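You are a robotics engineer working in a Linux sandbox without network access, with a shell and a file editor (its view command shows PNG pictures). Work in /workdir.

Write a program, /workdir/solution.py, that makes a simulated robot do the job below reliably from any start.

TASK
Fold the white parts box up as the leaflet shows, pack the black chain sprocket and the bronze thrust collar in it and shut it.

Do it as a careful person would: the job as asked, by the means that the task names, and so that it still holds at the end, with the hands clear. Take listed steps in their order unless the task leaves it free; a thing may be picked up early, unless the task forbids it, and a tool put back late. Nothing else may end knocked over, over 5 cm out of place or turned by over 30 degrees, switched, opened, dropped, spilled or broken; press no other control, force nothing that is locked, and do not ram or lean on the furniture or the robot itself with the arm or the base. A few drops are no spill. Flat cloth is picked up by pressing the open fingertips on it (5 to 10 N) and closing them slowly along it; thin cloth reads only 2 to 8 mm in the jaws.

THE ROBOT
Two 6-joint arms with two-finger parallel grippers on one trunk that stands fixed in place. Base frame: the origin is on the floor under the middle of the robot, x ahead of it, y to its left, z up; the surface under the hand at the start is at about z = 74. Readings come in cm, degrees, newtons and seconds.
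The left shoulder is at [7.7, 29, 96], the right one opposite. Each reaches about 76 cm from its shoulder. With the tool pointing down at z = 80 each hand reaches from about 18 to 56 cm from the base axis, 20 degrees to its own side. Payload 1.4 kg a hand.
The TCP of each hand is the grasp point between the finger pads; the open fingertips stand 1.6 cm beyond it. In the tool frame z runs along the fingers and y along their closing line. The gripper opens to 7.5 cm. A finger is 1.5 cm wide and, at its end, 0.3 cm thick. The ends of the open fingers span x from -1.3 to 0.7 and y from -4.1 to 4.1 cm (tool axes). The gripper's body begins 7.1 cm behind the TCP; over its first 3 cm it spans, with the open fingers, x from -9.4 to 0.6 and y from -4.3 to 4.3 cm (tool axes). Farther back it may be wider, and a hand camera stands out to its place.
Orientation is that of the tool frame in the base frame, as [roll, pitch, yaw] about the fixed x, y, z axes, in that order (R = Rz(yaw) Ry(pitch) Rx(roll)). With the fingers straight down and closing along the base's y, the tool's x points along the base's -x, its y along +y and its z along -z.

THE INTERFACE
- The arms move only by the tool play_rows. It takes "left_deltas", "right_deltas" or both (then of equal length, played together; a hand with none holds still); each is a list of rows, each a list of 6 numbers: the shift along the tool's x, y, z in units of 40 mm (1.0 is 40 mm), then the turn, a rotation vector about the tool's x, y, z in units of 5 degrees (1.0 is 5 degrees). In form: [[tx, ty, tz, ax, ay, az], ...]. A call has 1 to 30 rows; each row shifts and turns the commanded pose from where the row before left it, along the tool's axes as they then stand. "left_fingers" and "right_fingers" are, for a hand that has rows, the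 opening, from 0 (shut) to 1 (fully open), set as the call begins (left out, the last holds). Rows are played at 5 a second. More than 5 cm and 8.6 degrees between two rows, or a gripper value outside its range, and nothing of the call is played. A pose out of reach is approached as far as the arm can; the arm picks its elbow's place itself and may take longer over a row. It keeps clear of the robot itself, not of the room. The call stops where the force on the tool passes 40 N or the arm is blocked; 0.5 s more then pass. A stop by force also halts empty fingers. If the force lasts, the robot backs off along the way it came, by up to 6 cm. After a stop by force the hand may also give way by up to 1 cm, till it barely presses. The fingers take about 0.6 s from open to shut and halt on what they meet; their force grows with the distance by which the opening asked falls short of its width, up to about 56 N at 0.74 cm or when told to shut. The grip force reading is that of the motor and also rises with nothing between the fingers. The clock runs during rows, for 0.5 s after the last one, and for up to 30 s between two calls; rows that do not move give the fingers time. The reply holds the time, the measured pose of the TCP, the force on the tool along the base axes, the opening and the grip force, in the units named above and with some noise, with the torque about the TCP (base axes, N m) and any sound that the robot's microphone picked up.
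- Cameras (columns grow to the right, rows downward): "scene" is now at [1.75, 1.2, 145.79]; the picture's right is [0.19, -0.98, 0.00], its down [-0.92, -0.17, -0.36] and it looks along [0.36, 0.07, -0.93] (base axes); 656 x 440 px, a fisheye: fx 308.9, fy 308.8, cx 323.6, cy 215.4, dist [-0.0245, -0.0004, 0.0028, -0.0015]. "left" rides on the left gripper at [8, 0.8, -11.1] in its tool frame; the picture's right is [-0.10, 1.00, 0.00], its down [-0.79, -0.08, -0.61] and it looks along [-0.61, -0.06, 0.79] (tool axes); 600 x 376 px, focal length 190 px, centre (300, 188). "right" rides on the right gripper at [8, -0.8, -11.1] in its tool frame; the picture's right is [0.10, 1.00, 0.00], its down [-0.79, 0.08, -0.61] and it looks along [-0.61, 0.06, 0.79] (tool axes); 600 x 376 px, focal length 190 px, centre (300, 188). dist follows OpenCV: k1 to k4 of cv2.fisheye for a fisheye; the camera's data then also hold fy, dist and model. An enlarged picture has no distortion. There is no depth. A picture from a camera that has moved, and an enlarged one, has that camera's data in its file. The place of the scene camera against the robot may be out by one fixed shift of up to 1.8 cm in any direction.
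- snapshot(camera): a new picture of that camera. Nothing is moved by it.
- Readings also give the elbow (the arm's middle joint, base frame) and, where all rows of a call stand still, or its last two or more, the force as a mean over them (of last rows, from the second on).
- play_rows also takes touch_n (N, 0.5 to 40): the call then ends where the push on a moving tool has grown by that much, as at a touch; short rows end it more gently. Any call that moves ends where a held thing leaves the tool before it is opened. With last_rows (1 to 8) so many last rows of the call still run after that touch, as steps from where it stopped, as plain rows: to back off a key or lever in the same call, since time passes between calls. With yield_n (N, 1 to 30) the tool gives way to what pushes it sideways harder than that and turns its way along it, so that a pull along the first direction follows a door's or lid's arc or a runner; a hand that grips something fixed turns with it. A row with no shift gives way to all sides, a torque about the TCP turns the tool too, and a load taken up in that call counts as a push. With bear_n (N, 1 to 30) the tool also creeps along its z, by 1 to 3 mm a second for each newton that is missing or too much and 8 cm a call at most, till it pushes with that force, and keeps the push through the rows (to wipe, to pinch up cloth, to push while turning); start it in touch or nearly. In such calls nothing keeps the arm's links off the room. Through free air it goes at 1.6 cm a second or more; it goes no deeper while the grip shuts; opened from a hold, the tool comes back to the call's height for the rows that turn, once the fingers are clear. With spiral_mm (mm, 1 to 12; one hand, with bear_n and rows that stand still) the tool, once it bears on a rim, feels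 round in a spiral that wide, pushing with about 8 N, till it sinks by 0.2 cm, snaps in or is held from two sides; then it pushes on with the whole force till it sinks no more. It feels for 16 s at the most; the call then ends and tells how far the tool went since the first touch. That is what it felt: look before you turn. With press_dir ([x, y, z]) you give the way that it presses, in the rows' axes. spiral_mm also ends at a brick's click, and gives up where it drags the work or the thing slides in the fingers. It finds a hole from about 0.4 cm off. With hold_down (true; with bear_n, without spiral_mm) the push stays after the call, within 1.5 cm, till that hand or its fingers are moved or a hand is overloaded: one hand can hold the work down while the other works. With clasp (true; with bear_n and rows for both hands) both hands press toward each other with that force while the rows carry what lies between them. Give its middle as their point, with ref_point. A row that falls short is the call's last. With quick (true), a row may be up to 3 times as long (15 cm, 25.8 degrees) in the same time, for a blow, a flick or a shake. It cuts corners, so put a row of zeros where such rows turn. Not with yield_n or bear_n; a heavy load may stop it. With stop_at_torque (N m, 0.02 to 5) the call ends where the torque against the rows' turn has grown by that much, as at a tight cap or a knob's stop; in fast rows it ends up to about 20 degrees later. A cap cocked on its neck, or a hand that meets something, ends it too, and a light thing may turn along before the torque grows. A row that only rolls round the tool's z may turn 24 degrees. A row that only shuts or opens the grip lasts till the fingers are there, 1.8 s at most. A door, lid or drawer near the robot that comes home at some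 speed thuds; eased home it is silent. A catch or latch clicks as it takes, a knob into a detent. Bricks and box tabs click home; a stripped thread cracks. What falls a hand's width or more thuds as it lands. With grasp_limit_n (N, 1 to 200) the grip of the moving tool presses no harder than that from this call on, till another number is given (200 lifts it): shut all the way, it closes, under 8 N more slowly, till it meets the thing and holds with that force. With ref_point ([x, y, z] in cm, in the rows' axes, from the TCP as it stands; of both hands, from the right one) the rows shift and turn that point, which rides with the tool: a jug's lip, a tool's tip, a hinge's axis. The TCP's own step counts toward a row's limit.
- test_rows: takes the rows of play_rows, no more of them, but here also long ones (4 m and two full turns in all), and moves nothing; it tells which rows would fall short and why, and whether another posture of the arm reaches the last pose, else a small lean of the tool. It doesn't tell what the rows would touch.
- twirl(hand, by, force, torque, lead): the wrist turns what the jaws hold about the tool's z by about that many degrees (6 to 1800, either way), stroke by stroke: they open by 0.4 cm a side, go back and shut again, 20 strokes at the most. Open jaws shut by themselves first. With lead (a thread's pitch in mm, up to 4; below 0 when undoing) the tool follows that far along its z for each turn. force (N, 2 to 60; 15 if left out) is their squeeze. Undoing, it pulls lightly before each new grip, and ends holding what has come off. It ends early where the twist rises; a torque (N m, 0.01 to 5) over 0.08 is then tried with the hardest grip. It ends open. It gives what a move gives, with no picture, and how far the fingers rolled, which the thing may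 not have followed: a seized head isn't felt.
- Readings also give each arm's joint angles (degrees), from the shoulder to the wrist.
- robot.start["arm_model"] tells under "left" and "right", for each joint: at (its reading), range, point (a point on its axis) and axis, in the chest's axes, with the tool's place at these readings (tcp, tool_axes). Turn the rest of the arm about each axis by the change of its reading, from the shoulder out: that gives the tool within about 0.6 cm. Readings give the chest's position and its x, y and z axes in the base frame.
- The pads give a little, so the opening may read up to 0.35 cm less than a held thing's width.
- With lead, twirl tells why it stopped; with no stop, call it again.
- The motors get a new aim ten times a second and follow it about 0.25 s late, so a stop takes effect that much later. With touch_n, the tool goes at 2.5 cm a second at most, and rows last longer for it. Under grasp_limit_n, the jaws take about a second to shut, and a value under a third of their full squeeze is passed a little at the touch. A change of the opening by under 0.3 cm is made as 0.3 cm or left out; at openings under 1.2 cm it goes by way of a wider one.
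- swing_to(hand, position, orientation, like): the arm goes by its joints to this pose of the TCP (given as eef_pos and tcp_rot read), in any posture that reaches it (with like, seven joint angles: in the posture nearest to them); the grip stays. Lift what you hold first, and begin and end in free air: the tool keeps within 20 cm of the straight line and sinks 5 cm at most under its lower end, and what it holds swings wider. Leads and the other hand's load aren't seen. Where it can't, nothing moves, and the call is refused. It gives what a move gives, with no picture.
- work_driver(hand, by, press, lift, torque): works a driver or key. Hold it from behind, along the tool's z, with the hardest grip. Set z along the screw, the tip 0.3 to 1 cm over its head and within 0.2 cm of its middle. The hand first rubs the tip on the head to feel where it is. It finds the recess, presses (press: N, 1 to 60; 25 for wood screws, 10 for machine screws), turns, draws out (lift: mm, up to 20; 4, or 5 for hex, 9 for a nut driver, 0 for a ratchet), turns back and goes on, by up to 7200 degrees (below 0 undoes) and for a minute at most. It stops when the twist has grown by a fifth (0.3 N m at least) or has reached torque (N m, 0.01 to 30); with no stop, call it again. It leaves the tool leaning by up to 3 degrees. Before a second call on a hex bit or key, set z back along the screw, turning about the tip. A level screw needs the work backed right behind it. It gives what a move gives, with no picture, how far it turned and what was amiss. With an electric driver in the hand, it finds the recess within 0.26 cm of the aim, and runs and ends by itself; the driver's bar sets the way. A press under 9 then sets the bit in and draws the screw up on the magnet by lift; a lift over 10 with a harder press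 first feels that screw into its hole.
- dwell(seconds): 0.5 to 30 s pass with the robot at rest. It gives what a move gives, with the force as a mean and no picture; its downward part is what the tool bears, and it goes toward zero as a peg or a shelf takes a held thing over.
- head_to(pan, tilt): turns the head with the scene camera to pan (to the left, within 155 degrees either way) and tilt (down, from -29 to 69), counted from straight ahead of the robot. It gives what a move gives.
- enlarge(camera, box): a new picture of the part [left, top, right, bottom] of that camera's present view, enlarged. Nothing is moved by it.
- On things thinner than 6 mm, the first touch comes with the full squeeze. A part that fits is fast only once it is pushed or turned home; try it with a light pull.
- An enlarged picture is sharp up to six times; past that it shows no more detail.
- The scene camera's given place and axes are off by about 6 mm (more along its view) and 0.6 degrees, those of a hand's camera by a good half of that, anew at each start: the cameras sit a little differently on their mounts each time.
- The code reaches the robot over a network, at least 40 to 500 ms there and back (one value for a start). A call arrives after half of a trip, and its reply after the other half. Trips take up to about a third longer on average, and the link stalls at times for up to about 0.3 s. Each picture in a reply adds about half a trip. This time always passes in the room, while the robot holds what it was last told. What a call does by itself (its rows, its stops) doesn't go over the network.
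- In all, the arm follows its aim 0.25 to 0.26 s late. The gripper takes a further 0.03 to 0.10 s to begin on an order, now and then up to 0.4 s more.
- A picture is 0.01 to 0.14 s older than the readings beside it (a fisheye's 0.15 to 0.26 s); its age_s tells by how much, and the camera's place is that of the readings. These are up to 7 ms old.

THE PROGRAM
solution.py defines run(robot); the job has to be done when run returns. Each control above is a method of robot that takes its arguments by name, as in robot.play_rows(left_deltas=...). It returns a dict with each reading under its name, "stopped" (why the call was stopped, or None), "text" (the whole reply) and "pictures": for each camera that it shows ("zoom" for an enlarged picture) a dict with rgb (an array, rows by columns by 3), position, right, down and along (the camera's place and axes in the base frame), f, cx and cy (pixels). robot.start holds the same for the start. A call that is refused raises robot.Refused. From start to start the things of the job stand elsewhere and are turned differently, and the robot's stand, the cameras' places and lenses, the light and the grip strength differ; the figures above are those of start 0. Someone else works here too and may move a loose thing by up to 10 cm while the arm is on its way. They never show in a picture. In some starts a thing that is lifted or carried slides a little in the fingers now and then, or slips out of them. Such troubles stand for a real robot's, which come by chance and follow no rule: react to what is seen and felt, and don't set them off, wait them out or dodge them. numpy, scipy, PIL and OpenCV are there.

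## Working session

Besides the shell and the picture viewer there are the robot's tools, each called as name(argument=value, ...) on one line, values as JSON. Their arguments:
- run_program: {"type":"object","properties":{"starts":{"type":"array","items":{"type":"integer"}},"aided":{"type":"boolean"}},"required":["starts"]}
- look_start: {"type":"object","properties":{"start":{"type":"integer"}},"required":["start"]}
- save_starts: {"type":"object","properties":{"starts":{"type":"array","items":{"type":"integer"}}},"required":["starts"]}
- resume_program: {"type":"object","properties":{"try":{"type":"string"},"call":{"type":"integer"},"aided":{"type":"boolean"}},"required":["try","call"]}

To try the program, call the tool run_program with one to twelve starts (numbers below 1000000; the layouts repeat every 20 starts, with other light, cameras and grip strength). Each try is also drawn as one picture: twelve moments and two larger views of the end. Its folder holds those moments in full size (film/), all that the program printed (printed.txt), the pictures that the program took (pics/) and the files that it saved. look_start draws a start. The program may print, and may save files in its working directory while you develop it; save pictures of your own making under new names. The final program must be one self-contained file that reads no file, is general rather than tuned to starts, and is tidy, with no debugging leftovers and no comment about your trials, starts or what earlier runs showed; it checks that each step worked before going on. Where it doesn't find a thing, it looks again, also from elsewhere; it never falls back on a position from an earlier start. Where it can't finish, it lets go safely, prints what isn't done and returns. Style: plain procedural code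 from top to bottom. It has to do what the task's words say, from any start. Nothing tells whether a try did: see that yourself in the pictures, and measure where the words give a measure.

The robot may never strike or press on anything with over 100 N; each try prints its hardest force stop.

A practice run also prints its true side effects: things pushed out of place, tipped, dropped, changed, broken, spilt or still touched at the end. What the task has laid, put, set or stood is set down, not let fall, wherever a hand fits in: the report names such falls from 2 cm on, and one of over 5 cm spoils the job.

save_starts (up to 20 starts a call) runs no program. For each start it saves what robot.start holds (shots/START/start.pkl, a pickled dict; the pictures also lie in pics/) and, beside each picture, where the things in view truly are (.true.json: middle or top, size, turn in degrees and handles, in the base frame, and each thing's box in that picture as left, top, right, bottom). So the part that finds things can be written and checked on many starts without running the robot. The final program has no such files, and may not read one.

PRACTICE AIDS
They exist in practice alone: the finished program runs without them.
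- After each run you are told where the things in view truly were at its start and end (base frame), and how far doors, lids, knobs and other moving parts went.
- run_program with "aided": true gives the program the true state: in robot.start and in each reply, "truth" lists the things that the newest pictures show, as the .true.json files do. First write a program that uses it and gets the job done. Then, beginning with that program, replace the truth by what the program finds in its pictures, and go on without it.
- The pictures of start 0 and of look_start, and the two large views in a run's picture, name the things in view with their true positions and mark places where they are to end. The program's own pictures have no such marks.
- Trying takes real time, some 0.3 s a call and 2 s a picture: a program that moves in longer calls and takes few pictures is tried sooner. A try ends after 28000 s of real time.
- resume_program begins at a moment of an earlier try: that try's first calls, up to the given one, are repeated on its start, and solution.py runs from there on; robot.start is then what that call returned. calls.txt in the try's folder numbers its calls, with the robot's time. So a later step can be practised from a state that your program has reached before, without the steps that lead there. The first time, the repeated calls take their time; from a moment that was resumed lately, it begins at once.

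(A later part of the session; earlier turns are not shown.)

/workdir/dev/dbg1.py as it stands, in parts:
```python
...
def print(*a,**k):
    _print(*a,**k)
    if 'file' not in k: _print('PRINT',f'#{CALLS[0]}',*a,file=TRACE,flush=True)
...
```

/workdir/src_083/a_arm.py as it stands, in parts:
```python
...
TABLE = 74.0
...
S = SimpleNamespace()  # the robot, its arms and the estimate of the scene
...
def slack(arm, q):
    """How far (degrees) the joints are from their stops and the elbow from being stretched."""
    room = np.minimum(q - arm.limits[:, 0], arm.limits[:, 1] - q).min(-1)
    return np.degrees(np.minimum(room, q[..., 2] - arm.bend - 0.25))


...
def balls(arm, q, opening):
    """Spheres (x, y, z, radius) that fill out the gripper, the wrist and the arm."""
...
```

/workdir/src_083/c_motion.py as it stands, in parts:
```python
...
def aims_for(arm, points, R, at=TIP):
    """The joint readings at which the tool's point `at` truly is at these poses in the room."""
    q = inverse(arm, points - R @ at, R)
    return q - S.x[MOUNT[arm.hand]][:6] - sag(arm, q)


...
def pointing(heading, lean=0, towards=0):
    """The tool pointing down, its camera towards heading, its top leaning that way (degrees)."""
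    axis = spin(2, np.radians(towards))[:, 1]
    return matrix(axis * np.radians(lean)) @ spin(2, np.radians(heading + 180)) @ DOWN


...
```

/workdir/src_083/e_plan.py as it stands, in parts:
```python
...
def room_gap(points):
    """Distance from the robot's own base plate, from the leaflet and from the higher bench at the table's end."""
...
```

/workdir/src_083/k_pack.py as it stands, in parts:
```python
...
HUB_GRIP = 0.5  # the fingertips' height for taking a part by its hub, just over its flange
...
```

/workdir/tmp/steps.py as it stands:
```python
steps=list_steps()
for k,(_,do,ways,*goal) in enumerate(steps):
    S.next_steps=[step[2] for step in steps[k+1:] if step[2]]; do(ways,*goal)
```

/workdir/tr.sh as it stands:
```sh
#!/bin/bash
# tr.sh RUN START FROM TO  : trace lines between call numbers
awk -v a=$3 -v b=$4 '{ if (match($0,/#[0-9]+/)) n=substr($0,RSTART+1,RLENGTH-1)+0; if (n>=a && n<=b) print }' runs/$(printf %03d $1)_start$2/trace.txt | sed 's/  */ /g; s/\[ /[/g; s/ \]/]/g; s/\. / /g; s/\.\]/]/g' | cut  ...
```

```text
truly, at the end (base frame, cm): white parts box middle [39.6, 2.2, 74.1], turned -8.0 degrees; black chain sprocket middle [37.0, 2.0, 75.1], turned -132.0 degrees; white parts box inside top [39.6, 2.3, 74.3], turned -8.0 degrees; bronze thrust collar middle [42.5, -1.0, 75.1], turned -156.0 degrees; white parts box left back ear middle [35.9, 10.1, 76.9], turned to 89.5 degrees (shut 90.0, open 0.0); white parts box back wall middle [40.7, 9.9, 76.9], turned to 87.9 degrees (shut 90.0, open 0.0); white parts box wall top middle [38.6, -5.1, 79.7], turned to 79.8 degrees (shut 90.0, open 0.0); white parts box front wall middle [38.5, -5.4, 76.9], turned to 89.6 degrees (shut 90.0, open 0.0); white parts box left lid wing middle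 [32.5, 3.6, 77.2], turned to 90.5 degrees (shut 90.0, open 0.0); white parts box right back ear middle [45.3, 8.8, 76.9], turned to 89.8 degrees (shut 90.0, open 0.0); white parts box inner wall middle [38.6, -4.7, 77.1], turned to 99.4 degrees (shut 90.0, open 0.0); white parts box left side middle [32.0, 3.2, 76.9], turned to 90.0 degrees (shut 90.0, open 0.0); white parts box lid flap middle [38.7, -4.3, 76.7], turned to 85.0 degrees (shut 90.0, open 0.0); white parts box lid middle [39.7, 2.9, 79.3], turned to 94.8 degrees (shut 90.0, open 0.0)
truly, parts that move: white parts box back wall turns from 90 (shut) to 0 (open) degrees: -0 at the start, -3.4 to 90.5 on the way, 87.9 at the end; white parts box left back ear turns from 90 (shut) to 0 (open) degrees: 0 at the start, 0 to 146.8 on the way, 89.5 at the end; white parts box lid turns from 90 (shut) to 0 (open) degrees: 0 at the start, -0.3 to 94.8 on the way, 94.8 at the end; white parts box left lid wing turns from 90 (shut) to 0 (open) degrees: 0 at the start, 0 to 155.6 on the way, 90.5 at the end; white parts box left side turns from 90 (shut) to 0 (open) degrees: -0 at the start, -0 to 129.7 on the way, 90 at the end; white parts box right back ear turns from 90 (shut) to 0 (open) degrees: 0 at the start, 0 to 146.8 on the way, 89.8 at the end; white parts box right lid wing turns from 90 (shut) to 0 (open) degrees: 0 at the start, 0 to 157 on the way, 91 at the end; white parts box right side turns from 90 (shut) to 0 (open) degrees: -0 at the start, -0 to 129.8 on the way, 89.7 at the end
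1113 #520 end front=90 top=80 inner=99 back=88 lid=95 flap=85 s-=90 w-=90 e-+=90 e++=90 B[39.6, 2.2, 74.1],-8,0
real 1313

start 36: the program ran to its end; ended at 1111 s after 584 calls; force stops 1, the hardest at 40 N; side effects: none; picture: runs/083_start36/film.png
truly, at the start (base frame, cm): white parts box middle [41.6, 17.3, 74.1], turned 23.0 degrees; black chain sprocket middle [39.6, -10.8, 74.8], turned 36.0 degrees; white parts box inside top [41.5, 17.4, 74.3], turned 23.0 degrees; bronze thrust collar middle [55.8, -18.2, 74.8], turned 134.0 degrees; white parts box lid flap middle [29.9, 44.6, 74.1], turned to 0.0 degrees (shut 90.0, open 0.0); white parts box lid middle [33.6, 36.0, 74.1], turned to 0.0 degrees (shut 90.0, open 0.0); white parts box left lid wing middle [24.9, 32.6, 74.1], turned to 0.0 degrees (shut 90.0, open 0.0); white parts box right lid wing middle [42.1, 39.9, 74.1], turned to 0.0 degrees (shut 90.0, open 0.0); white parts box back wall middle [37.5, 26.9, 74.1], turned to -0.0 degrees (shut 90.0, open 0.0); white parts box left back ear middle [28.0, 22.6, 74.1], turned to 0.0 degrees (shut 90.0, open 0.0); white parts box right back ear middle [47.1, 30.8, 74.1], turned to 0.0 degrees (shut 90.0, open 0.0); white parts box left side middle [32.0, 13.2, 74.1], turned to -0.0 degrees (shut 90.0, open 0.0); white parts box right side middle [51.2, 21.3, 74.1], turned to -0.0 degrees (shut 90.0, open 0.0)
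truly, at the end (base frame, cm): white parts box middle [35.8, 1.9, 74.1], turned -8.0 degrees; black chain sprocket middle [33.0, 1.6, 75.1], turned 90.0 degrees; white parts box inside top [35.8, 2.1, 74.3], turned -8.0 degrees; bronze thrust collar middle [38.7, -1.2, 75.1], turned -154.0 degrees; white parts box left back ear middle [32.1, 9.8, 76.9], turned to 89.5 degrees (shut 90.0, open 0.0); white parts box back wall middle [36.8, 9.6, 76.9], turned to 87.8 degrees (shut 90.0, open 0.0); white parts box wall top middle [34.8, -5.4, 79.7], turned to 89.1 degrees (shut 90.0, open 0.0); white parts box right back ear middle [41.4, 8.6, 76.9], turned to 89.5 degrees (shut 90.0, open 0.0); white parts box front wall middle [34.7, -5.7, 76.9], turned to 89.5 degrees (shut 90.0, open 0.0); white parts box inner wall middle [34.8, -5.0, 76.9], turned to 90.2 degrees (shut 90.0, open 0.0); white parts box left lid wing middle [28.8, 3.3, 77.2], turned to 93.0 degrees (shut 90.0, open 0.0); white parts box lid flap middle [34.9, -4.5, 76.7], turned to 85.0 degrees (shut 90.0, open 0.0); white parts box lid middle [35.9, 2.6, 79.3], turned to 94.8 degrees (shut 90.0, open 0.0); white parts box left side middle [28.2, 2.9, 76.9], turned to 89.8 degrees (shut 90.0, open 0.0); white parts box right lid wing middle [43.0, 1.5, 77.2], turned to 88.5 degrees (shut 90.0, open 0.0); white parts box right side middle [43.4, 0.9, 76.9], turned to 89.7 degrees (shut 90.0, open 0.0)
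truly, parts that move: white parts box lid flap turns from 90 (shut) to 0 (open) degrees: 0 at the start, 0 to 110 on the way, 85 at the end; white parts box lid turns from 90 (shut) to 0 (open) degrees: 0 at the start, -0.2 to 94.8 on the way, 94.8 at the end; white parts box left lid wing turns from 90 (shut) to 0 (open) degrees: 0 at the start, 0 to 157.8 on the way, 93 at the end; white parts box right lid wing turns from 90 (shut) to 0 (open) degrees: 0 at the start, 0 to 153.1 on the way, 88.5 at the end; white parts box back wall turns from 90 (shut) to 0 (open) degrees: -0 at the start, -0.7 to 90.5 on the way, 87.8 at the end; white parts box left back ear turns from 90 (shut) to 0 (open) degrees: 0 at the start, 0 to 145.7 on the way, 89.5 at the end; white parts box right back ear turns from 90 (shut) to 0 (open) degrees: 0 at the start, 0 to 147.4 on the way, 89.5 at the end; white parts box left side turns from 90 (shut) to 0 (open) degrees: -0 at the start, -0 to 132.4 on the way, 89.8 at the end
1111 #584 end front=90 top=89 inner=90 back=88 lid=95 flap=85 s-=90 w-=93 e-+=90 s+=90 w+=88 e++=90 B[35.8, 1.9, 74.1],-8,0
real 1306

start 37: the program ran to its end; ended at 1200 s after 556 calls; force stops 0; side effects: none; picture: runs/083_start37/film.png
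truly, at the start (base frame, cm): white parts box middle [30.8, 15.1, 74.1], turned -18.0 degrees; black chain sprocket middle [26.0, -8.8, 74.8], turned 90.0 degrees; white parts box inside top [30.8, 15.2, 74.3], turned -18.0 degrees; bronze thrust collar middle [57.7, -8.2, 74.8], turned 108.0 degrees; white parts box front wall middle [27.6, 5.1, 74.1], turned to -0.0 degrees (shut 90.0, open 0.0); white parts box right side middle [40.7, 11.9, 74.1], turned to -0.0 degrees (shut 90.0, open 0.0); white parts box left side middle [20.8, 18.2, 74.1], turned to -0.0 degrees (shut 90.0, open 0.0); white parts box back wall middle [33.9, 25.0, 74.1], turned to -0.0 degrees (shut 90.0, open 0.0); white parts box wall top middle [26.7, 2.2, 74.1], turned to -0.0 degrees (shut 90.0, open 0.0); white parts box right front ear middle [37.6, 2.2, 74.1], turned to -0.0 degrees (shut 90.0, open 0.0); white parts box left front ear middle [17.7, 8.4, 74.1], turned to -0.0 degrees (shut 90.0, open 0.0); white parts box inner wall middle [25.8, -0.7, 74.1], turned to -0.0 degrees (shut 90.0, open 0.0); white parts box right back ear middle [43.8, 21.7, 74.1], turned to 0.0 degrees (shut 90.0, open 0.0); white parts box left back ear middle [23.9, 28.0, 74.1], turned to 0.0 degrees (shut 90.0, open 0.0); white parts box lid middle [36.9, 34.5, 74.1], turned to 0.0 degrees (shut 90.0, open 0.0); white parts box right lid wing middle [45.8, 32.0, 74.1], turned to 0.0 degrees (shut 90.0, open 0.0)
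truly, at the end (base frame, cm): white parts box middle [35.6, 0.2, 74.1], turned -10.0 degrees; black chain sprocket middle [32.7, 0.2, 75.1], turned 123.0 degrees; white parts box inside top [35.6, 0.3, 74.3], turned -10.0 degrees; bronze thrust collar middle [38.5, -2.8, 75.1], turned 159.0 degrees; white parts box wall top middle [34.3, -7.1, 79.7], turned to 79.5 degrees (shut 90.0, open 0.0); white parts box left back ear middle [32.2, 8.2, 76.9], turned to 89.5 degrees (shut 90.0, open 0.0); white parts box front wall middle [34.3, -7.4, 76.9], turned to 89.6 degrees (shut 90.0, open 0.0); white parts box inner wall middle [34.4, -6.7, 77.1], turned to 99.6 degrees (shut 90.0, open 0.0); white parts box back wall middle [37.0, 7.8, 76.9], turned to 88.3 degrees (shut 90.0, open 0.0); white parts box lid flap middle [34.5, -6.3, 76.7], turned to 85.5 degrees (shut 90.0, open 0.0); white parts box right back ear middle [41.6, 6.6, 76.9], turned to 89.5 degrees (shut 90.0, open 0.0); white parts box left lid wing middle [28.7, 1.8, 77.2], turned to 93.1 degrees (shut 90.0, open 0.0); white parts box left side middle [28.1, 1.5, 76.9], turned to 89.7 degrees (shut 90.0, open 0.0); white parts box lid middle [35.7, 0.8, 79.3], turned to 94.4 degrees (shut 90.0, open 0.0); white parts box right side middle [43.2, -1.2, 76.9], turned to 89.7 degrees (shut 90.0, open 0.0); white parts box right lid wing middle [42.8, -0.7, 77.2], turned to 89.9 degrees (shut 90.0, open 0.0)
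truly, parts that move: white parts box front wall turns from 90 (shut) to 0 (open) degrees: -0 at the start, -0.2 to 90.5 on the way, 89.6 at the end; white parts box right side turns from 90 (shut) to 0 (open) degrees: -0 at the start, -0 to 131.7 on the way, 89.7 at the end; white parts box left side turns from 90 (shut) to 0 (open) degrees: -0 at the start, -0 to 128.4 on the way, 89.7 at the end; white parts box back wall turns from 90 (shut) to 0 (open) degrees: -0 at the start, -0.8 to 90.5 on the way, 88.3 at the end; white parts box wall top turns from 90 (shut) to 0 (open) degrees: -0 at the start, -0.3 to 79.9 on the way, 79.5 at the end; white parts box right front ear turns from 90 (shut) to 0 (open) degrees: -0 at the start, -0 to 147.5 on the way, 89.6 at the end; white parts box left front ear turns from 90 (shut) to 0 (open) degrees: -0 at the start, -0 to 146.8 on the way, 89.6 at the end; white parts box inner wall turns from 90 (shut) to 0 (open) degrees: -0 at the start, -0 to 120.5 on the way, 99.6 at the end
the part isn't in the fingers; trying again
1199 #556 end front=90 top=80 inner=100 back=88 lid=94 flap=86 s-=90 w-=93 e-+=90 s+=90 w+=90 e++=90 B[35.6, 0.2, 74.1],-10,0
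real 1346

start 28: the program ran to its end; ended at 1406 s after 594 calls; force stops 0; side effects: none; picture: runs/083_start28/film.png
truly, at the start (base frame, cm): white parts box middle [30.0, 4.0, 74.1], turned 19.0 degrees; black chain sprocket middle [55.1, -3.4, 74.8], turned -4.0 degrees; white parts box inside top [29.9, 4.1, 74.3], turned 19.0 degrees; bronze thrust collar middle [24.6, -20.1, 74.8], turned 82.0 degrees; white parts box inner wall middle [35.4, -11.7, 74.1], turned to -0.0 degrees (shut 90.0, open 0.0); white parts box wall top middle [34.4, -8.8, 74.1], turned to -0.0 degrees (shut 90.0, open 0.0); white parts box front wall middle [33.4, -5.9, 74.1], turned to -0.0 degrees (shut 90.0, open 0.0); white parts box left front ear middle [23.5, -9.1, 74.1], turned to -0.0 degrees (shut 90.0, open 0.0); white parts box back wall middle [26.6, 13.8, 74.1], turned to -0.0 degrees (shut 90.0, open 0.0); white parts box right front ear middle [43.1, -2.4, 74.1], turned to -0.0 degrees (shut 90.0, open 0.0); white parts box left side middle [20.1, 0.6, 74.1], turned to -0.0 degrees (shut 90.0, open 0.0); white parts box left back ear middle [16.8, 10.3, 74.1], turned to 0.0 degrees (shut 90.0, open 0.0); white parts box right side middle [39.8, 7.3, 74.1], turned to -0.0 degrees (shut 90.0, open 0.0); white parts box right back ear middle [36.5, 17.0, 74.1], turned to 0.0 degrees (shut 90.0, open 0.0); white parts box lid middle [23.4, 23.2, 74.1], turned to -0.0 degrees (shut 90.0, open 0.0); white parts box left lid wing middle [14.5, 20.5, 74.1], turned to 0.0 degrees (shut 90.0, open 0.0)
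truly, at the end (base frame, cm): white parts box middle [41.8, -0.6, 74.1], turned 5.0 degrees; white parts box wall top middle [42.4, -8.0, 79.7], turned to 88.5 degrees (shut 90.0, open 0.0); box leaflet middle [60.8, 28.9, 87.3], turned -82.0 degrees; white parts box left back ear middle [36.6, 6.3, 76.9], turned to 89.5 degrees (shut 90.0, open 0.0); white parts box front wall middle [42.4, -8.3, 76.9], turned to 89.5 degrees (shut 90.0, open 0.0); white parts box inner wall middle [42.4, -7.6, 76.9], turned to 90.7 degrees (shut 90.0, open 0.0); white parts box back wall middle [41.2, 7.1, 76.9], turned to 87.7 degrees (shut 90.0, open 0.0); white parts box lid flap middle [42.4, -7.1, 77.2], turned to 86.8 degrees (shut 90.0, open 0.0); white parts box left side middle [34.2, -1.2, 76.9], turned to 90.2 degrees (shut 90.0, open 0.0); white parts box left lid wing middle [34.6, -0.8, 77.4], turned to 88.4 degrees (shut 90.0, open 0.0); white parts box lid middle [41.8, 0.1, 79.6], turned to 93.0 degrees (shut 90.0, open 0.0)
truly, parts that move: white parts box inner wall turns from 90 (shut) to 0 (open) degrees: -0 at the start, -0 to 123.8 on the way, 90.7 at the end; white parts box wall top turns from 90 (shut) to 0 (open) degrees: -0 at the start, -0.2 to 90 on the way, 88.5 at the end; white parts box front wall turns from 90 (shut) to 0 (open) degrees: -0 at the start, -0.2 to 90.5 on the way, 89.5 at the end; white parts box left front ear turns from 90 (shut) to 0 (open) degrees: -0 at the start, -0 to 146.7 on the way, 89.6 at the end; white parts box back wall turns from 90 (shut) to 0 (open) degrees: -0 at the start, -2 to 90.5 on the way, 87.7 at the end; white parts box right front ear turns from 90 (shut) to 0 (open) degrees: -0 at the start, -0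 to 146.9 on the way, 89.6 at the end; white parts box left side turns from 90 (shut) to 0 (open) degrees: -0 at the start, -0 to 130.3 on the way, 90.2 at the end; white parts box left back ear turns from 90 (shut) to 0 (open) degrees: 0 at the start, 0 to 146.1 on the way, 89.5 at the end
a part isn't where it was; trying again
the part isn't in the fingers; trying again
the lid isn't seen; trying again
1405 #594 end front=90 top=88 inner=91 back=88 lid=93 flap=87 s-=90 w-=88 e-+=90 B[41.8, -0.6, 74.1],5,0
real 1599

start 22: the program ran to its end; ended at 1199 s after 624 calls; force stops 3, the hardest at 41 N; side effects: none; picture: runs/083_start22/film.png
truly, at the start (base frame, cm): white parts box middle [40.1, 18.2, 74.1], turned 12.0 degrees; black chain sprocket middle [61.0, -10.1, 74.8], turned -148.0 degrees; white parts box inside top [40.0, 18.3, 74.3], turned 12.0 degrees; bronze thrust collar middle [41.4, -17.6, 74.8], turned 171.0 degrees; white parts box lid flap middle [33.9, 47.3, 74.1], turned to 0.0 degrees (shut 90.0, open 0.0); white parts box left lid wing middle [26.7, 36.4, 74.1], turned to 0.0 degrees (shut 90.0, open 0.0); white parts box lid middle [35.9, 38.1, 74.1], turned to 0.0 degrees (shut 90.0, open 0.0); white parts box right lid wing middle [44.9, 40.3, 74.1], turned to 0.0 degrees (shut 90.0, open 0.0); white parts box left front ear middle [32.0, 6.0, 74.1], turned to -0.0 degrees (shut 90.0, open 0.0); white parts box inner wall middle [43.5, 2.0, 74.1], turned to -0.0 degrees (shut 90.0, open 0.0); white parts box left back ear middle [27.8, 26.1, 74.1], turned to 0.0 degrees (shut 90.0, open 0.0); white parts box back wall middle [37.9, 28.4, 74.1], turned to -0.0 degrees (shut 90.0, open 0.0); white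 parts box wall top middle [42.9, 4.9, 74.1], turned to -0.0 degrees (shut 90.0, open 0.0); white parts box front wall middle [42.2, 8.0, 74.1], turned to -0.0 degrees (shut 90.0, open 0.0); white parts box right back ear middle [48.1, 30.4, 74.1], turned to 0.0 degrees (shut 90.0, open 0.0); white parts box left side middle [29.9, 16.0, 74.1], turned to -0.0 degrees (shut 90.0, open 0.0)
truly, at the end (base frame, cm): white parts box middle [36.9, 4.2, 74.1], turned -11.0 degrees; black chain sprocket middle [34.4, 4.8, 75.1], turned -90.0 degrees; white parts box inside top [37.0, 4.4, 74.3], turned -11.0 degrees; bronze thrust collar middle [39.6, 0.9, 75.1], turned -149.0 degrees; white parts box left back ear middle [33.7, 12.3, 76.9], turned to 89.5 degrees (shut 90.0, open 0.0); white parts box back wall middle [38.4, 11.8, 76.9], turned to 87.8 degrees (shut 90.0, open 0.0); white parts box left lid wing middle [29.9, 6.1, 77.2], turned to 88.3 degrees (shut 90.0, open 0.0); white parts box right back ear middle [43.0, 10.5, 76.9], turned to 89.5 degrees (shut 90.0, open 0.0); white parts box left side middle [29.4, 5.7, 76.9], turned to 90.3 degrees (shut 90.0, open 0.0); white parts box lid middle [37.1, 4.9, 79.3], turned to 94.8 degrees (shut 90.0, open 0.0); white parts box wall top middle [35.5, -3.0, 79.7], turned to 88.9 degrees (shut 90.0, open 0.0); white parts box front wall middle [35.5, -3.3, 76.9], turned to 89.5 degrees (shut 90.0, open 0.0); white parts box inner wall middle [35.6, -2.6, 76.9], turned to 90.3 degrees (shut 90.0, open 0.0); white parts box lid flap middle [35.7, -2.2, 76.7], turned to 85.0 degrees (shut 90.0, open 0.0); white parts box right lid wing middle [44.0, 3.3, 77.2], turned to 93.3 degrees (shut 90.0, open 0.0); white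 parts box right side middle [44.4, 2.7, 76.9], turned to 90.0 degrees (shut 90.0, open 0.0)
truly, parts that move: white parts box lid flap turns from 90 (shut) to 0 (open) degrees: 0 at the start, 0 to 109.1 on the way, 85 at the end; white parts box left lid wing turns from 90 (shut) to 0 (open) degrees: 0 at the start, 0 to 151.8 on the way, 88.3 at the end; white parts box lid turns from 90 (shut) to 0 (open) degrees: 0 at the start, -0.3 to 94.8 on the way, 94.8 at the end; white parts box right lid wing turns from 90 (shut) to 0 (open) degrees: 0 at the start, 0 to 161.2 on the way, 93.3 at the end; white parts box left front ear turns from 90 (shut) to 0 (open) degrees: -0 at the start, -0 to 146.6 on the way, 89.6 at the end; white parts box inner wall turns from 90 (shut) to 0 (open) degrees: -0 at the start, -0 to 123.5 on the way, 90.3 at the end; white parts box left back ear turns from 90 (shut) to 0 (open) degrees: 0 at the start, 0 to 147.1 on the way, 89.5 at the end; white parts box back wall turns from 90 (shut) to 0 (open) degrees: -0 at the start, -3 to 90.5 on the way, 87.8 at the end
the left hand stopped short: stopped in row 9 (left hand): the force on the tool passed its limit at 40 N (the readings are from after the stop); the commanded pose is now the measured one; trying again
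the left hand stopped short: stopped in row 9 (left hand): the force on the tool passed its limit at 41 N (the readings are from after the stop); the commanded pose is now the measured one; trying again
1199 #624 end front=90 top=89 inner=90 back=88 lid=95 flap=85 s-=90 w-=88 e-+=90 s+=90 w+=93 e++=90 B[36.9, 4.2, 74.1],-11,0
real 1395

start 21: the program ran to its end; ended at 1166 s after 574 calls; force stops 0; side effects: none; picture: runs/083_start21/film.png
truly, at the start (base frame, cm): white parts box middle [43.1, 10.2, 74.1], turned 0.0 degrees; black chain sprocket middle [53.2, -16.7, 74.8], turned -79.0 degrees; white parts box inside top [43.1, 10.4, 74.3], turned 0.0 degrees; bronze thrust collar middle [38.2, -13.7, 74.8], turned 54.0 degrees; white parts box left back ear middle [32.8, 20.5, 74.1], turned to 0.0 degrees (shut 90.0, open 0.0); white parts box back wall middle [43.2, 20.7, 74.1], turned to -0.0 degrees (shut 90.0, open 0.0); white parts box left side middle [32.7, 10.3, 74.1], turned to -0.0 degrees (shut 90.0, open 0.0); white parts box left lid wing middle [33.9, 30.9, 74.1], turned to 0.0 degrees (shut 90.0, open 0.0); white parts box lid middle [43.2, 30.6, 74.1], turned to 0.0 degrees (shut 90.0, open 0.0); white parts box right back ear middle [53.6, 20.4, 74.1], turned to 0.0 degrees (shut 90.0, open 0.0); white parts box left front ear middle [32.7, 0.0, 74.1], turned to -0.0 degrees (shut 90.0, open 0.0); white parts box right side middle [53.5, 10.2, 74.1], turned to -0.0 degrees (shut 90.0, open 0.0); white parts box front wall middle [43.1, -0.2, 74.1], turned to -0.0 degrees (shut 90.0, open 0.0); white parts box right lid wing middle [52.5, 30.8, 74.1], turned to 0.0 degrees (shut 90.0, open 0.0); white parts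 box lid flap middle [43.2, 40.0, 74.1], turned to 0.0 degrees (shut 90.0, open 0.0); white parts box wall top middle [43.1, -3.3, 74.1], turned to -0.0 degrees (shut 90.0, open 0.0)
truly, at the end (base frame, cm): white parts box middle [38.6, 1.5, 74.1], turned -6.0 degrees; black chain sprocket middle [35.1, 0.3, 75.1], turned 64.0 degrees; white parts box inside top [38.6, 1.7, 74.3], turned -6.0 degrees; bronze thrust collar middle [41.4, -1.8, 75.1], turned 113.0 degrees; white parts box left back ear middle [34.7, 9.3, 76.9], turned to 89.5 degrees (shut 90.0, open 0.0); white parts box back wall middle [39.4, 9.2, 76.9], turned to 88.1 degrees (shut 90.0, open 0.0); white parts box wall top middle [37.8, -5.8, 79.7], turned to 88.4 degrees (shut 90.0, open 0.0); white parts box right back ear middle [44.1, 8.3, 76.9], turned to 89.5 degrees (shut 90.0, open 0.0); white parts box front wall middle [37.8, -6.1, 76.9], turned to 89.5 degrees (shut 90.0, open 0.0); white parts box inner wall middle [37.8, -5.4, 77.0], turned to 90.9 degrees (shut 90.0, open 0.0); white parts box left lid wing middle [31.4, 2.7, 77.4], turned to 88.7 degrees (shut 90.0, open 0.0); white parts box lid flap middle [37.9, -5.0, 77.0], turned to 86.5 degrees (shut 90.0, open 0.0); white parts box left side middle [31.0, 2.4, 76.9], turned to 90.2 degrees (shut 90.0, open 0.0); white parts box lid middle [38.7, 2.2, 79.5], turned to 93.4 degrees (shut 90.0, open 0.0)
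truly, parts that move: white parts box left back ear turns from 90 (shut) to 0 (open) degrees: 0 at the start, 0 to 146.6 on the way, 89.5 at the end; white parts box back wall turns from 90 (shut) to 0 (open) degrees: -0 at the start, -3 to 90.5 on the way, 88.1 at the end; white parts box left side turns from 90 (shut) to 0 (open) degrees: -0 at the start, -0 to 133.9 on the way, 90.2 at the end; white parts box left lid wing turns from 90 (shut) to 0 (open) degrees: 0 at the start, 0 to 152.7 on the way, 88.7 at the end; white parts box lid turns from 90 (shut) to 0 (open) degrees: 0 at the start, -0.3 to 93.4 on the way, 93.4 at the end; white parts box right back ear turns from 90 (shut) to 0 (open) degrees: 0 at the start, 0 to 143.3 on the way, 89.5 at the end; white parts box left front ear turns from 90 (shut) to 0 (open) degrees: -0 at the start, -0 to 146.2 on the way, 89.6 at the end; white parts box right side turns from 90 (shut) to 0 (open) degrees: -0 at the start, -0 to 132.7 on the way, 89.5 at the end
a part isn't where it was; trying again
1166 #574 end front=90 top=88 inner=91 back=88 lid=93 flap=86 s-=90 w-=89 e-+=90 e++=90 B[38.6, 1.5, 74.1],-6,0
real 1316

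start 38: the program ran to its end; ended at 1241 s after 605 calls; force stops 0; side effects: none; picture: runs/083_start38/film.png
truly, at the start (base frame, cm): white parts box middle [28.8, 29.9, 74.1], turned -160.0 degrees; black chain sprocket middle [38.2, -8.7, 74.8], turned 79.0 degrees; white parts box inside top [28.9, 29.7, 74.3], turned -160.0 degrees; bronze thrust collar middle [50.9, -7.2, 74.8], turned -3.0 degrees; white parts box front wall middle [25.3, 39.7, 74.1], turned to -0.0 degrees (shut 90.0, open 0.0); white parts box wall top middle [24.3, 42.6, 74.1], turned to -0.0 degrees (shut 90.0, open 0.0); white parts box left front ear middle [35.2, 43.0, 74.1], turned to -0.0 degrees (shut 90.0, open 0.0); white parts box left side middle [38.6, 33.4, 74.1], turned to -0.0 degrees (shut 90.0, open 0.0); white parts box inner wall middle [23.3, 45.5, 74.1], turned to -0.0 degrees (shut 90.0, open 0.0); white parts box right front ear middle [15.6, 36.0, 74.1], turned to -0.0 degrees (shut 90.0, open 0.0); white parts box right side middle [19.0, 26.4, 74.1], turned to -0.0 degrees (shut 90.0, open 0.0); white parts box back wall middle [32.3, 20.1, 74.1], turned to -0.0 degrees (shut 90.0, open 0.0); white parts box left back ear middle [42.1, 23.7, 74.1], turned to 0.0 degrees (shut 90.0, open 0.0); white parts box right back ear middle [22.5, 16.7, 74.1], turned to 0.0 degrees (shut 90.0, open 0.0); white parts box lid middle [35.7, 10.7, 74.1], turned to 0.0 degrees (shut 90.0, open 0.0); white parts box left lid wing middle [44.5, 13.6, 74.1], turned to 0.0 degrees (shut 90.0, open 0.0)
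truly, at the end (base frame, cm): white parts box wall top middle [30.7, 24.5, 79.7], turned to 80.6 degrees (shut 90.0, open 0.0); white parts box front wall middle [30.5, 24.8, 76.9], turned to 89.6 degrees (shut 90.0, open 0.0); white parts box lid flap middle [31.0, 23.8, 77.3], turned to 87.4 degrees (shut 90.0, open 0.0); white parts box inner wall middle [30.8, 24.2, 77.0], turned to 98.6 degrees (shut 90.0, open 0.0); white parts box lid middle [33.8, 17.1, 79.6], turned to 92.4 degrees (shut 90.0, open 0.0); white parts box left lid wing middle [40.3, 20.3, 77.5], turned to 89.2 degrees (shut 90.0, open 0.0); white parts box left side middle [40.6, 20.8, 76.9], turned to 89.3 degrees (shut 90.0, open 0.0); white parts box right lid wing middle [27.1, 14.6, 77.5], turned to 91.7 degrees (shut 90.0, open 0.0); white parts box right side middle [26.5, 14.8, 76.9], turned to 89.3 degrees (shut 90.0, open 0.0); white parts box back wall middle [36.6, 10.6, 76.9], turned to 87.7 degrees (shut 90.0, open 0.0)
truly, parts that move: white parts box front wall turns from 90 (shut) to 0 (open) degrees: -0 at the start, -0.1 to 90.6 on the way, 89.6 at the end; white parts box wall top turns from 90 (shut) to 0 (open) degrees: -0 at the start, -0.3 to 80.8 on the way, 80.6 at the end; white parts box left front ear turns from 90 (shut) to 0 (open) degrees: -0 at the start, -0 to 147.6 on the way, 89.6 at the end; white parts box left side turns from 90 (shut) to 0 (open) degrees: -0 at the start, -0 to 130.2 on the way, 89.3 at the end; white parts box inner wall turns from 90 (shut) to 0 (open) degrees: -0 at the start, -0 to 122.7 on the way, 98.6 at the end; white parts box right front ear turns from 90 (shut) to 0 (open) degrees: -0 at the start, -0 to 146 on the way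, 89.6 at the end; white parts box right side turns from 90 (shut) to 0 (open) degrees: -0 at the start, -0 to 130.2 on the way, 89.3 at the end; white parts box back wall turns from 90 (shut) to 0 (open) degrees: -0 at the start, -2 to 90.5 on the way, 87.7 at the end
1240 #605 end front=90 top=81 inner=99 back=88 lid=92 flap=87 s-=89 w-=89 e-+=90 s+=89 w+=92 e++=90 B[33.5, 17.8, 74.1],-157,0
real 1477
```

```bash
cd /workdir; grep -n "PRINT\|^room\|^parts\|STOP" runs/083_start31/trace.txt | cut -c1-200 | head -30; grep -o "^#[0-9]* [a-z_]*:[0-9]* [lr].*bro\[[^]]*\]" runs/083_start31/trace.txt | awk '{n=$1; m=$2; b=$0; sub(/.*bro/,"",b); if (b!=p) print n,m,b; p=b}' | head -30
```

```text
20:room 19.0 -39.5 [59.5  31.25 74.  ] 22.256172 [-0.02 -1.    0.  ] [array([36.33, -6.35]), array([ 26.89, -12.19])] [[36.8, -6.3], [27.3, -12.2]]
25:PRINT #28 a part isn't where it was; trying again
54:parts [array([ 29., -33.])]
89:#96 pick_up:6 l [10.4 -0.3  0.2] d [0. 0. 0.] F [-1.  0.  5.] op 5.02 g 8 STOP inner=21 B[38.5, 18.4, 74.1],-14,0
419:#400 pick_up:6 l [-9.5 22.3  0.4] d [0. 0. 0.] F [-1. -0.  2.] op 4.77 g 0 STOP top=85 inner=94 s-=89 e--=90 e-+=83 s+=89 w+=93 e++=83 B[37.4, -0.6, 74.2],-10,0
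531:PRINT #519 a part isn't found; trying again
537:PRINT #533 a part isn't found; trying again
543:PRINT #547 a part isn't found; trying again
549:PRINT #561 a part isn't found; trying again
555:PRINT #575 a part isn't found; trying again
561:PRINT #589 FAILED a part isn't found
564:PRINT #593 1035 #593 end front=90 top=85 inner=94 flap=58 s-=89 w-=88 e-+=83 w+=92 e+-=90 e++=83 B[37.3, -0.9, 74.1],-14,0
565:PRINT #593 real 1163
#27 take:13 [18.6, -8.1, 74.8]
```

View /workdir/runs/083_start31/film.png

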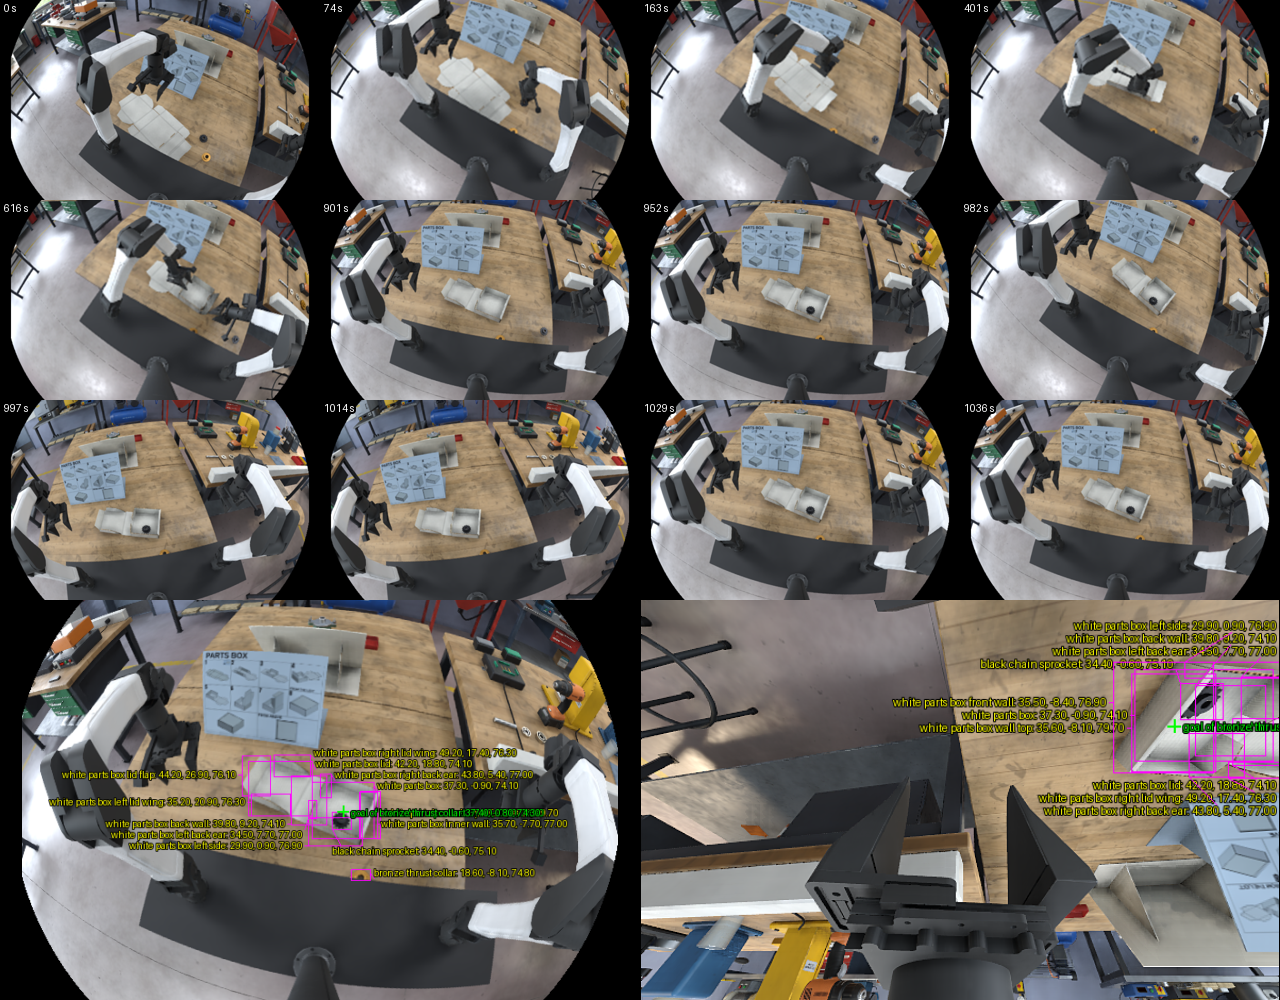

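```bash
cd /workdir; ls runs/083_start31/pics | head -20; ./tr.sh 83 31 22 40 170 | grep -v '>>' | head -20
```

```text
000_left.json
000_left.png
000_right.json
000_right.png
000_scene.json
000_scene.png
004_scene.json
004_scene.png
006_scene.json
006_scene.png
008_left.json
008_left.png
011_left.json
011_left.png
013_left.json
013_left.png
016_left.json
016_left.png
020_right.json
020_right.png
#22 calibrate:6 r [5.7 -21.2 8] d [0 0 0.2] F [-3 -5 0] op 7.50 g 0 B[28.4, 18.3, 74.1],-17,0
 look 8 #23 r ok=True 49/0.75 dpose [0.7 0.8] 1.8 {} 0.2s B[28.4, 18.3, 74.1],-17,0
#24 park:3 r [15.8 -56.2 23.5] d [0.1 -0.1 0.6] F [2 -0 2] op 7.50 g 0 B[28.4, 18.3, 74.1],-17,0
room 19.0 -39.5 [59.5 31.25 74] 22.256172 [-0.02 -1 0] [array([36.33, -6.35]), array([26.89, -12.19])] [[36.8, -6.3], [27.3, -12.2]]
mount [-0.02 -0.04 0.49] [0.13 0.2 -0.16] [-0.95 -0.61 0.13 3.29 -1.97 -1.2]
mount [0.45 -0.01 -0.01] [-0.09 0.27 -0.05] [1.87 -1.3 -0.3 -4.85 0.61 -1.69]
#25 travel:9 r [6.1 -30.7 8] d [-0.4 0.3 0.1] F [-0 1 0] op 7.50 g 0 B[28.4, 18.3, 74.1],-17,0
#27 take:13 r [8.2 -29.4 5.5] d [-0 0.1 -0.1] F [-3 -3 0] op 7.50 g 0 tip [29.3 -11.3 79.4] est [[36.3, -6.4], [29.3, -11.5]] bla[36.8, -6.3, 74.8]t0 bro[18.6, -8.1, 74.8
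PRINT #28 a part isn't where it was; trying again
#30 let_go:10 r [8.3 -29.3 5.5] d [0 0.1 -0.1] F [-3 -3 0] op 7.50 g 0 B[28.4, 18.3, 74.1],-17,0
#31 let_go:11 r [8.3 -29.3 8] d [-0 0.1 0.2] F [1 -0 -2] op 7.50 g 0 B[28.4, 18.3, 74.1],-17,0
#32 rise:5 r [8.3 -29.3 9] d [0 -0 -0.1] F [-0 0 -3] op 7.50 g 0 B[28.4, 18.3, 74.1],-17,0
#33 park:3 r [15.1 -53.8 23.5] d [-0.1 0.3 0.4] F [-0 1 -2] op 7.50 g 0 B[28.4, 18.3, 74.1],-17,0
== 50 #34 let_go B[28.4, 18.3, 74.1],-17,0
 look 9 #36 s ok=True 210/0.95 dpose [-1.4 -0.2] -0.2 {} 0.1s B[28.4, 18.3, 74.1],-17,0
```

```bash
cd /workdir && cat dev/col.py | head -40; ls runs/083_start31/pics | sed -n 20,40p; python3 - <<'EOF'
import cv2,numpy as np
a=[cv2.imread(f'runs/083_start31/pics/{n}.png') for n in ('026_right','028_right') ]
print([None if x is None else x.shape for x in a])
EOF
```

```text
def joints(A,q):
    R=np.eye(3);t=np.zeros(3);ax=[];pt=[]
    for i in range(6):
        ax.append(R@A['ax'][i]);pt.append(R@A['pt'][i]+t)
        Q=rv(A['ax'][i]*(q[i]-A['q0'][i])); t=t+R@(A['pt'][i]-Q@A['pt'][i]); R=R@Q
    return np.array(pt),np.array(ax),R@A['p']+t,R@A['R']
def tool_balls(op=0):
    B=[]
    for s in (1,-1):
        y=op/2
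        B+=[(0.05,s*(y+.12),1.2,0.45),(0.1,s*(y+.3),-1,0.5),(-2,s*(y+.3),-1,0.5),(-0.2,s*(y+.6),-3.5,0.8),(-4.2,s*(y+.6),-3.5,0.8),(-0.5,s*(y+1.2),-6,1.2),(-4.5,s*(y+1.2),-6,1.2),(-8.4,s*(y+1.2),-6.4,1.2)]
        B+=[(x,s*3.4,-8.6,1.5) for x in (-8.2,-5.7,-3.2,-0.7)]
    B+=[(-8.2,0,-8.6,1.5),(-0.7,0,-8.6,1.5),(-4.4,0,-11,3),(-4.4,0,-14,3),(-4.4,0,-17,3),(8.7,0,-12,1.8),(1.5,0,-12.3,.6),(4.5,0,-12.3,.6)]
    return np.array(B,float)
def balls(A,q,op=0):
    pt,ax,p,R=joints(A,q); T=tool_balls(op); out=[np.c_[T[:,:3]@R.T+p,T[:,3]]]
    out_=np.cross(ax[3],np.cross(pt[4]-pt[3],ax[3]))
    e=[(pt[4],3.3),(pt[4]+(pt[4]-pt[5])@ax[4]*ax[4]*0.6,3.0),(pt[3],3.6),((pt[3]+pt[4])/2,3.0)]
    e+=[(pt[2]+(pt[3]-pt[2])*t,3.4) for t in (0,.2,.4,.6,.8)]
    out.append(np.array([np.r_[c,r] for c,r in e])); return np.vstack(out)
def gap(a,b): return (np.linalg.norm(a[:,None,:3]-b[None,:,:3],axis=2)-a[:,None,3]-b[None,:,3]).min()
020_right.png
022_right.json
022_right.png
025_right.json
025_right.png
027_right.json
027_right.png
031_right.json
031_right.png
033_right.json
033_right.png
043_scene.json
043_scene.png
045_scene.json
045_scene.png
047_scene.json
047_scene.png
049_scene.json
049_scene.png
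051_right.json
051_right.png
[None, None][ WARN:0@0.017] global loadsave.cpp:275 findDecoder imread_('runs/083_start31/pics/026_right.png'): can't open/read file: check file path/integrity
[ WARN:0@0.017] global loadsave.cpp:275 findDecoder imread_('runs/083_start31/pics/028_right.png'): can't open/read file: check file path/integrity
```

```bash
cd /workdir && python3 - <<'EOF'
import cv2,numpy as np
a=[cv2.imread(f'runs/083_start31/pics/{n}.png') for n in ('025_right','027_right') ]
s=cv2.imread('runs/083_start31/pics/043_scene.png')
cv2.imwrite('tmp/a.png',np.vstack([np.hstack(a),np.hstack([s[64:,:600],cv2.resize(s[270:364,330:480],(600,376),interpolation=cv2.INTER_CUBIC)])]))
EOF
```

```text
(no output)
```

View /workdir/tmp/a.png

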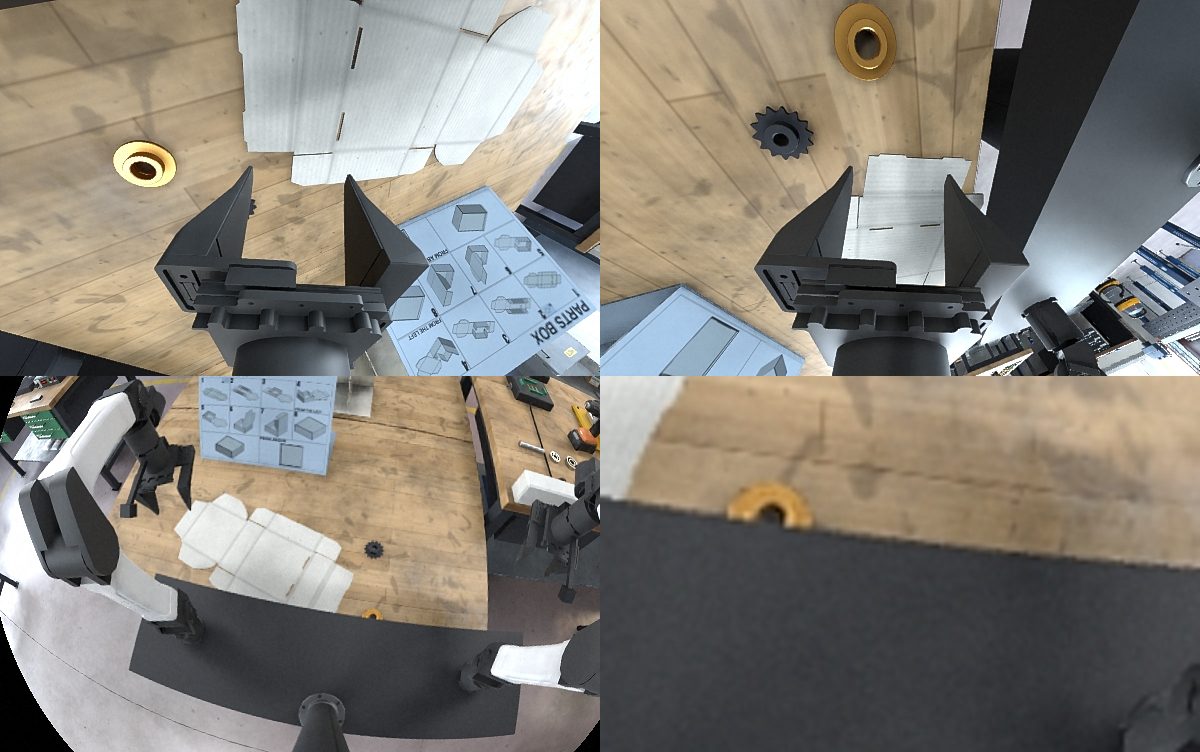

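```bash
cd /workdir && export OMP_NUM_THREADS=1; cat > tmp/m2.py <<'EOF'
arm=S.arms['right']
print('limits',np.degrees(arm.limits).round().tolist())
for x in (17,18.5,20,22):
  for y in (-30,-22,-15,-8,0,8):
    best=[]
    for lean in range(-40,30,5):
      for hd in range(100,300,10):
       for tw in (hd,180):
        R=pointing(hd,lean,tw); P=np.array([[x,y,TABLE+HUB_GRIP],[x+3,y,TABLE+8]])
        q=aims_for(arm,P,np.stack([R,R])); c,r=balls(arm,q,5.5)
        g=(room_gap(c)-r)[:,[i for i in range(len(r)) if i>1]].min(); sl=slack(arm,q).min(); tb=(c[0,2:,2]-r[2:]).min()-TABLE
        best.append((min(g,sl/4,tb+1),lean,hd,tw,round(g,1),round(sl),round(tb,1)))
    print(x,y,[tuple(np.round(b,1).tolist()) for b in sorted(best,reverse=True)[:1]])
EOF
python3 dry.py 11 "$(cat tmp/m2.py)" | grep -v TIGHT
```

```text
parts [[37.0, -6.0], [27.0, -12.0]] [[50.0, -26.0], [29.0, -33.0]] 94
limits [[-148.0, 173.0], [-88.0, 118.0], [2.0, 175.0], [-88.0, 88.0], [2.0, 178.0], [-118.0, 118.0]]
17 -30 [(0.3, -40.0, 180.0, 180.0, 0.3, 19.0, 0.4)]
17 -22 [(0.3, -40.0, 180.0, 180.0, 0.3, 19.0, 0.4)]
17 -15 [(0.4, -40.0, 180.0, 180.0, 0.4, 18.0, 0.5)]
17 -8 [(0.4, -40.0, 180.0, 180.0, 0.4, 15.0, 0.6)]
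17 0 [(0.4, -40.0, 180.0, 180.0, 0.4, 9.0, 0.8)]
17 8 [(0.2, -35.0, 180.0, 180.0, 0.2, 3.0, 1.8)]
18.5 -30 [(1.6, -35.0, 180.0, 180.0, 1.6, 21.0, 1.2)]
18.5 -22 [(1.7, -35.0, 180.0, 180.0, 1.7, 21.0, 1.3)]
18.5 -15 [(1.7, -35.0, 180.0, 180.0, 1.7, 20.0, 1.3)]
18.5 -8 [(1.7, -35.0, 180.0, 180.0, 1.7, 17.0, 1.4)]
18.5 0 [(1.7, -35.0, 180.0, 180.0, 1.7, 11.0, 1.6)]
18.5 8 [(1.4, -30.0, 180.0, 180.0, 1.5, 6.0, 2.1)]
20 -30 [(2.5, -30.0, 180.0, 180.0, 2.9, 24.0, 1.5)]
20 -22 [(2.5, -30.0, 180.0, 180.0, 2.9, 23.0, 1.5)]
20 -15 [(2.6, -30.0, 180.0, 180.0, 3.0, 22.0, 1.6)]
20 -8 [(2.7, -30.0, 180.0, 180.0, 3.0, 19.0, 1.7)]
20 0 [(2.9, -30.0, 180.0, 180.0, 3.0, 14.0, 1.9)]
20 8 [(2.6, -20.0, 180.0, 180.0, 2.6, 13.0, 2.5)]
22 -30 [(2.8, -25.0, 180.0, 180.0, 2.8, 26.0, 1.8)]
22 -22 [(2.8, -25.0, 210.0, 210.0, 3.1, 24.0, 1.8)]
22 -15 [(2.9, -25.0, 210.0, 210.0, 3.1, 19.0, 1.9)]
22 -8 [(3.0, -25.0, 210.0, 210.0, 3.1, 13.0, 2.0)]
22 0 [(3.1, -25.0, 180.0, 180.0, 3.4, 15.0, 2.1)]
22 8 [(3.2, -25.0, 160.0, 160.0, 3.6, 21.0, 2.2)]
```

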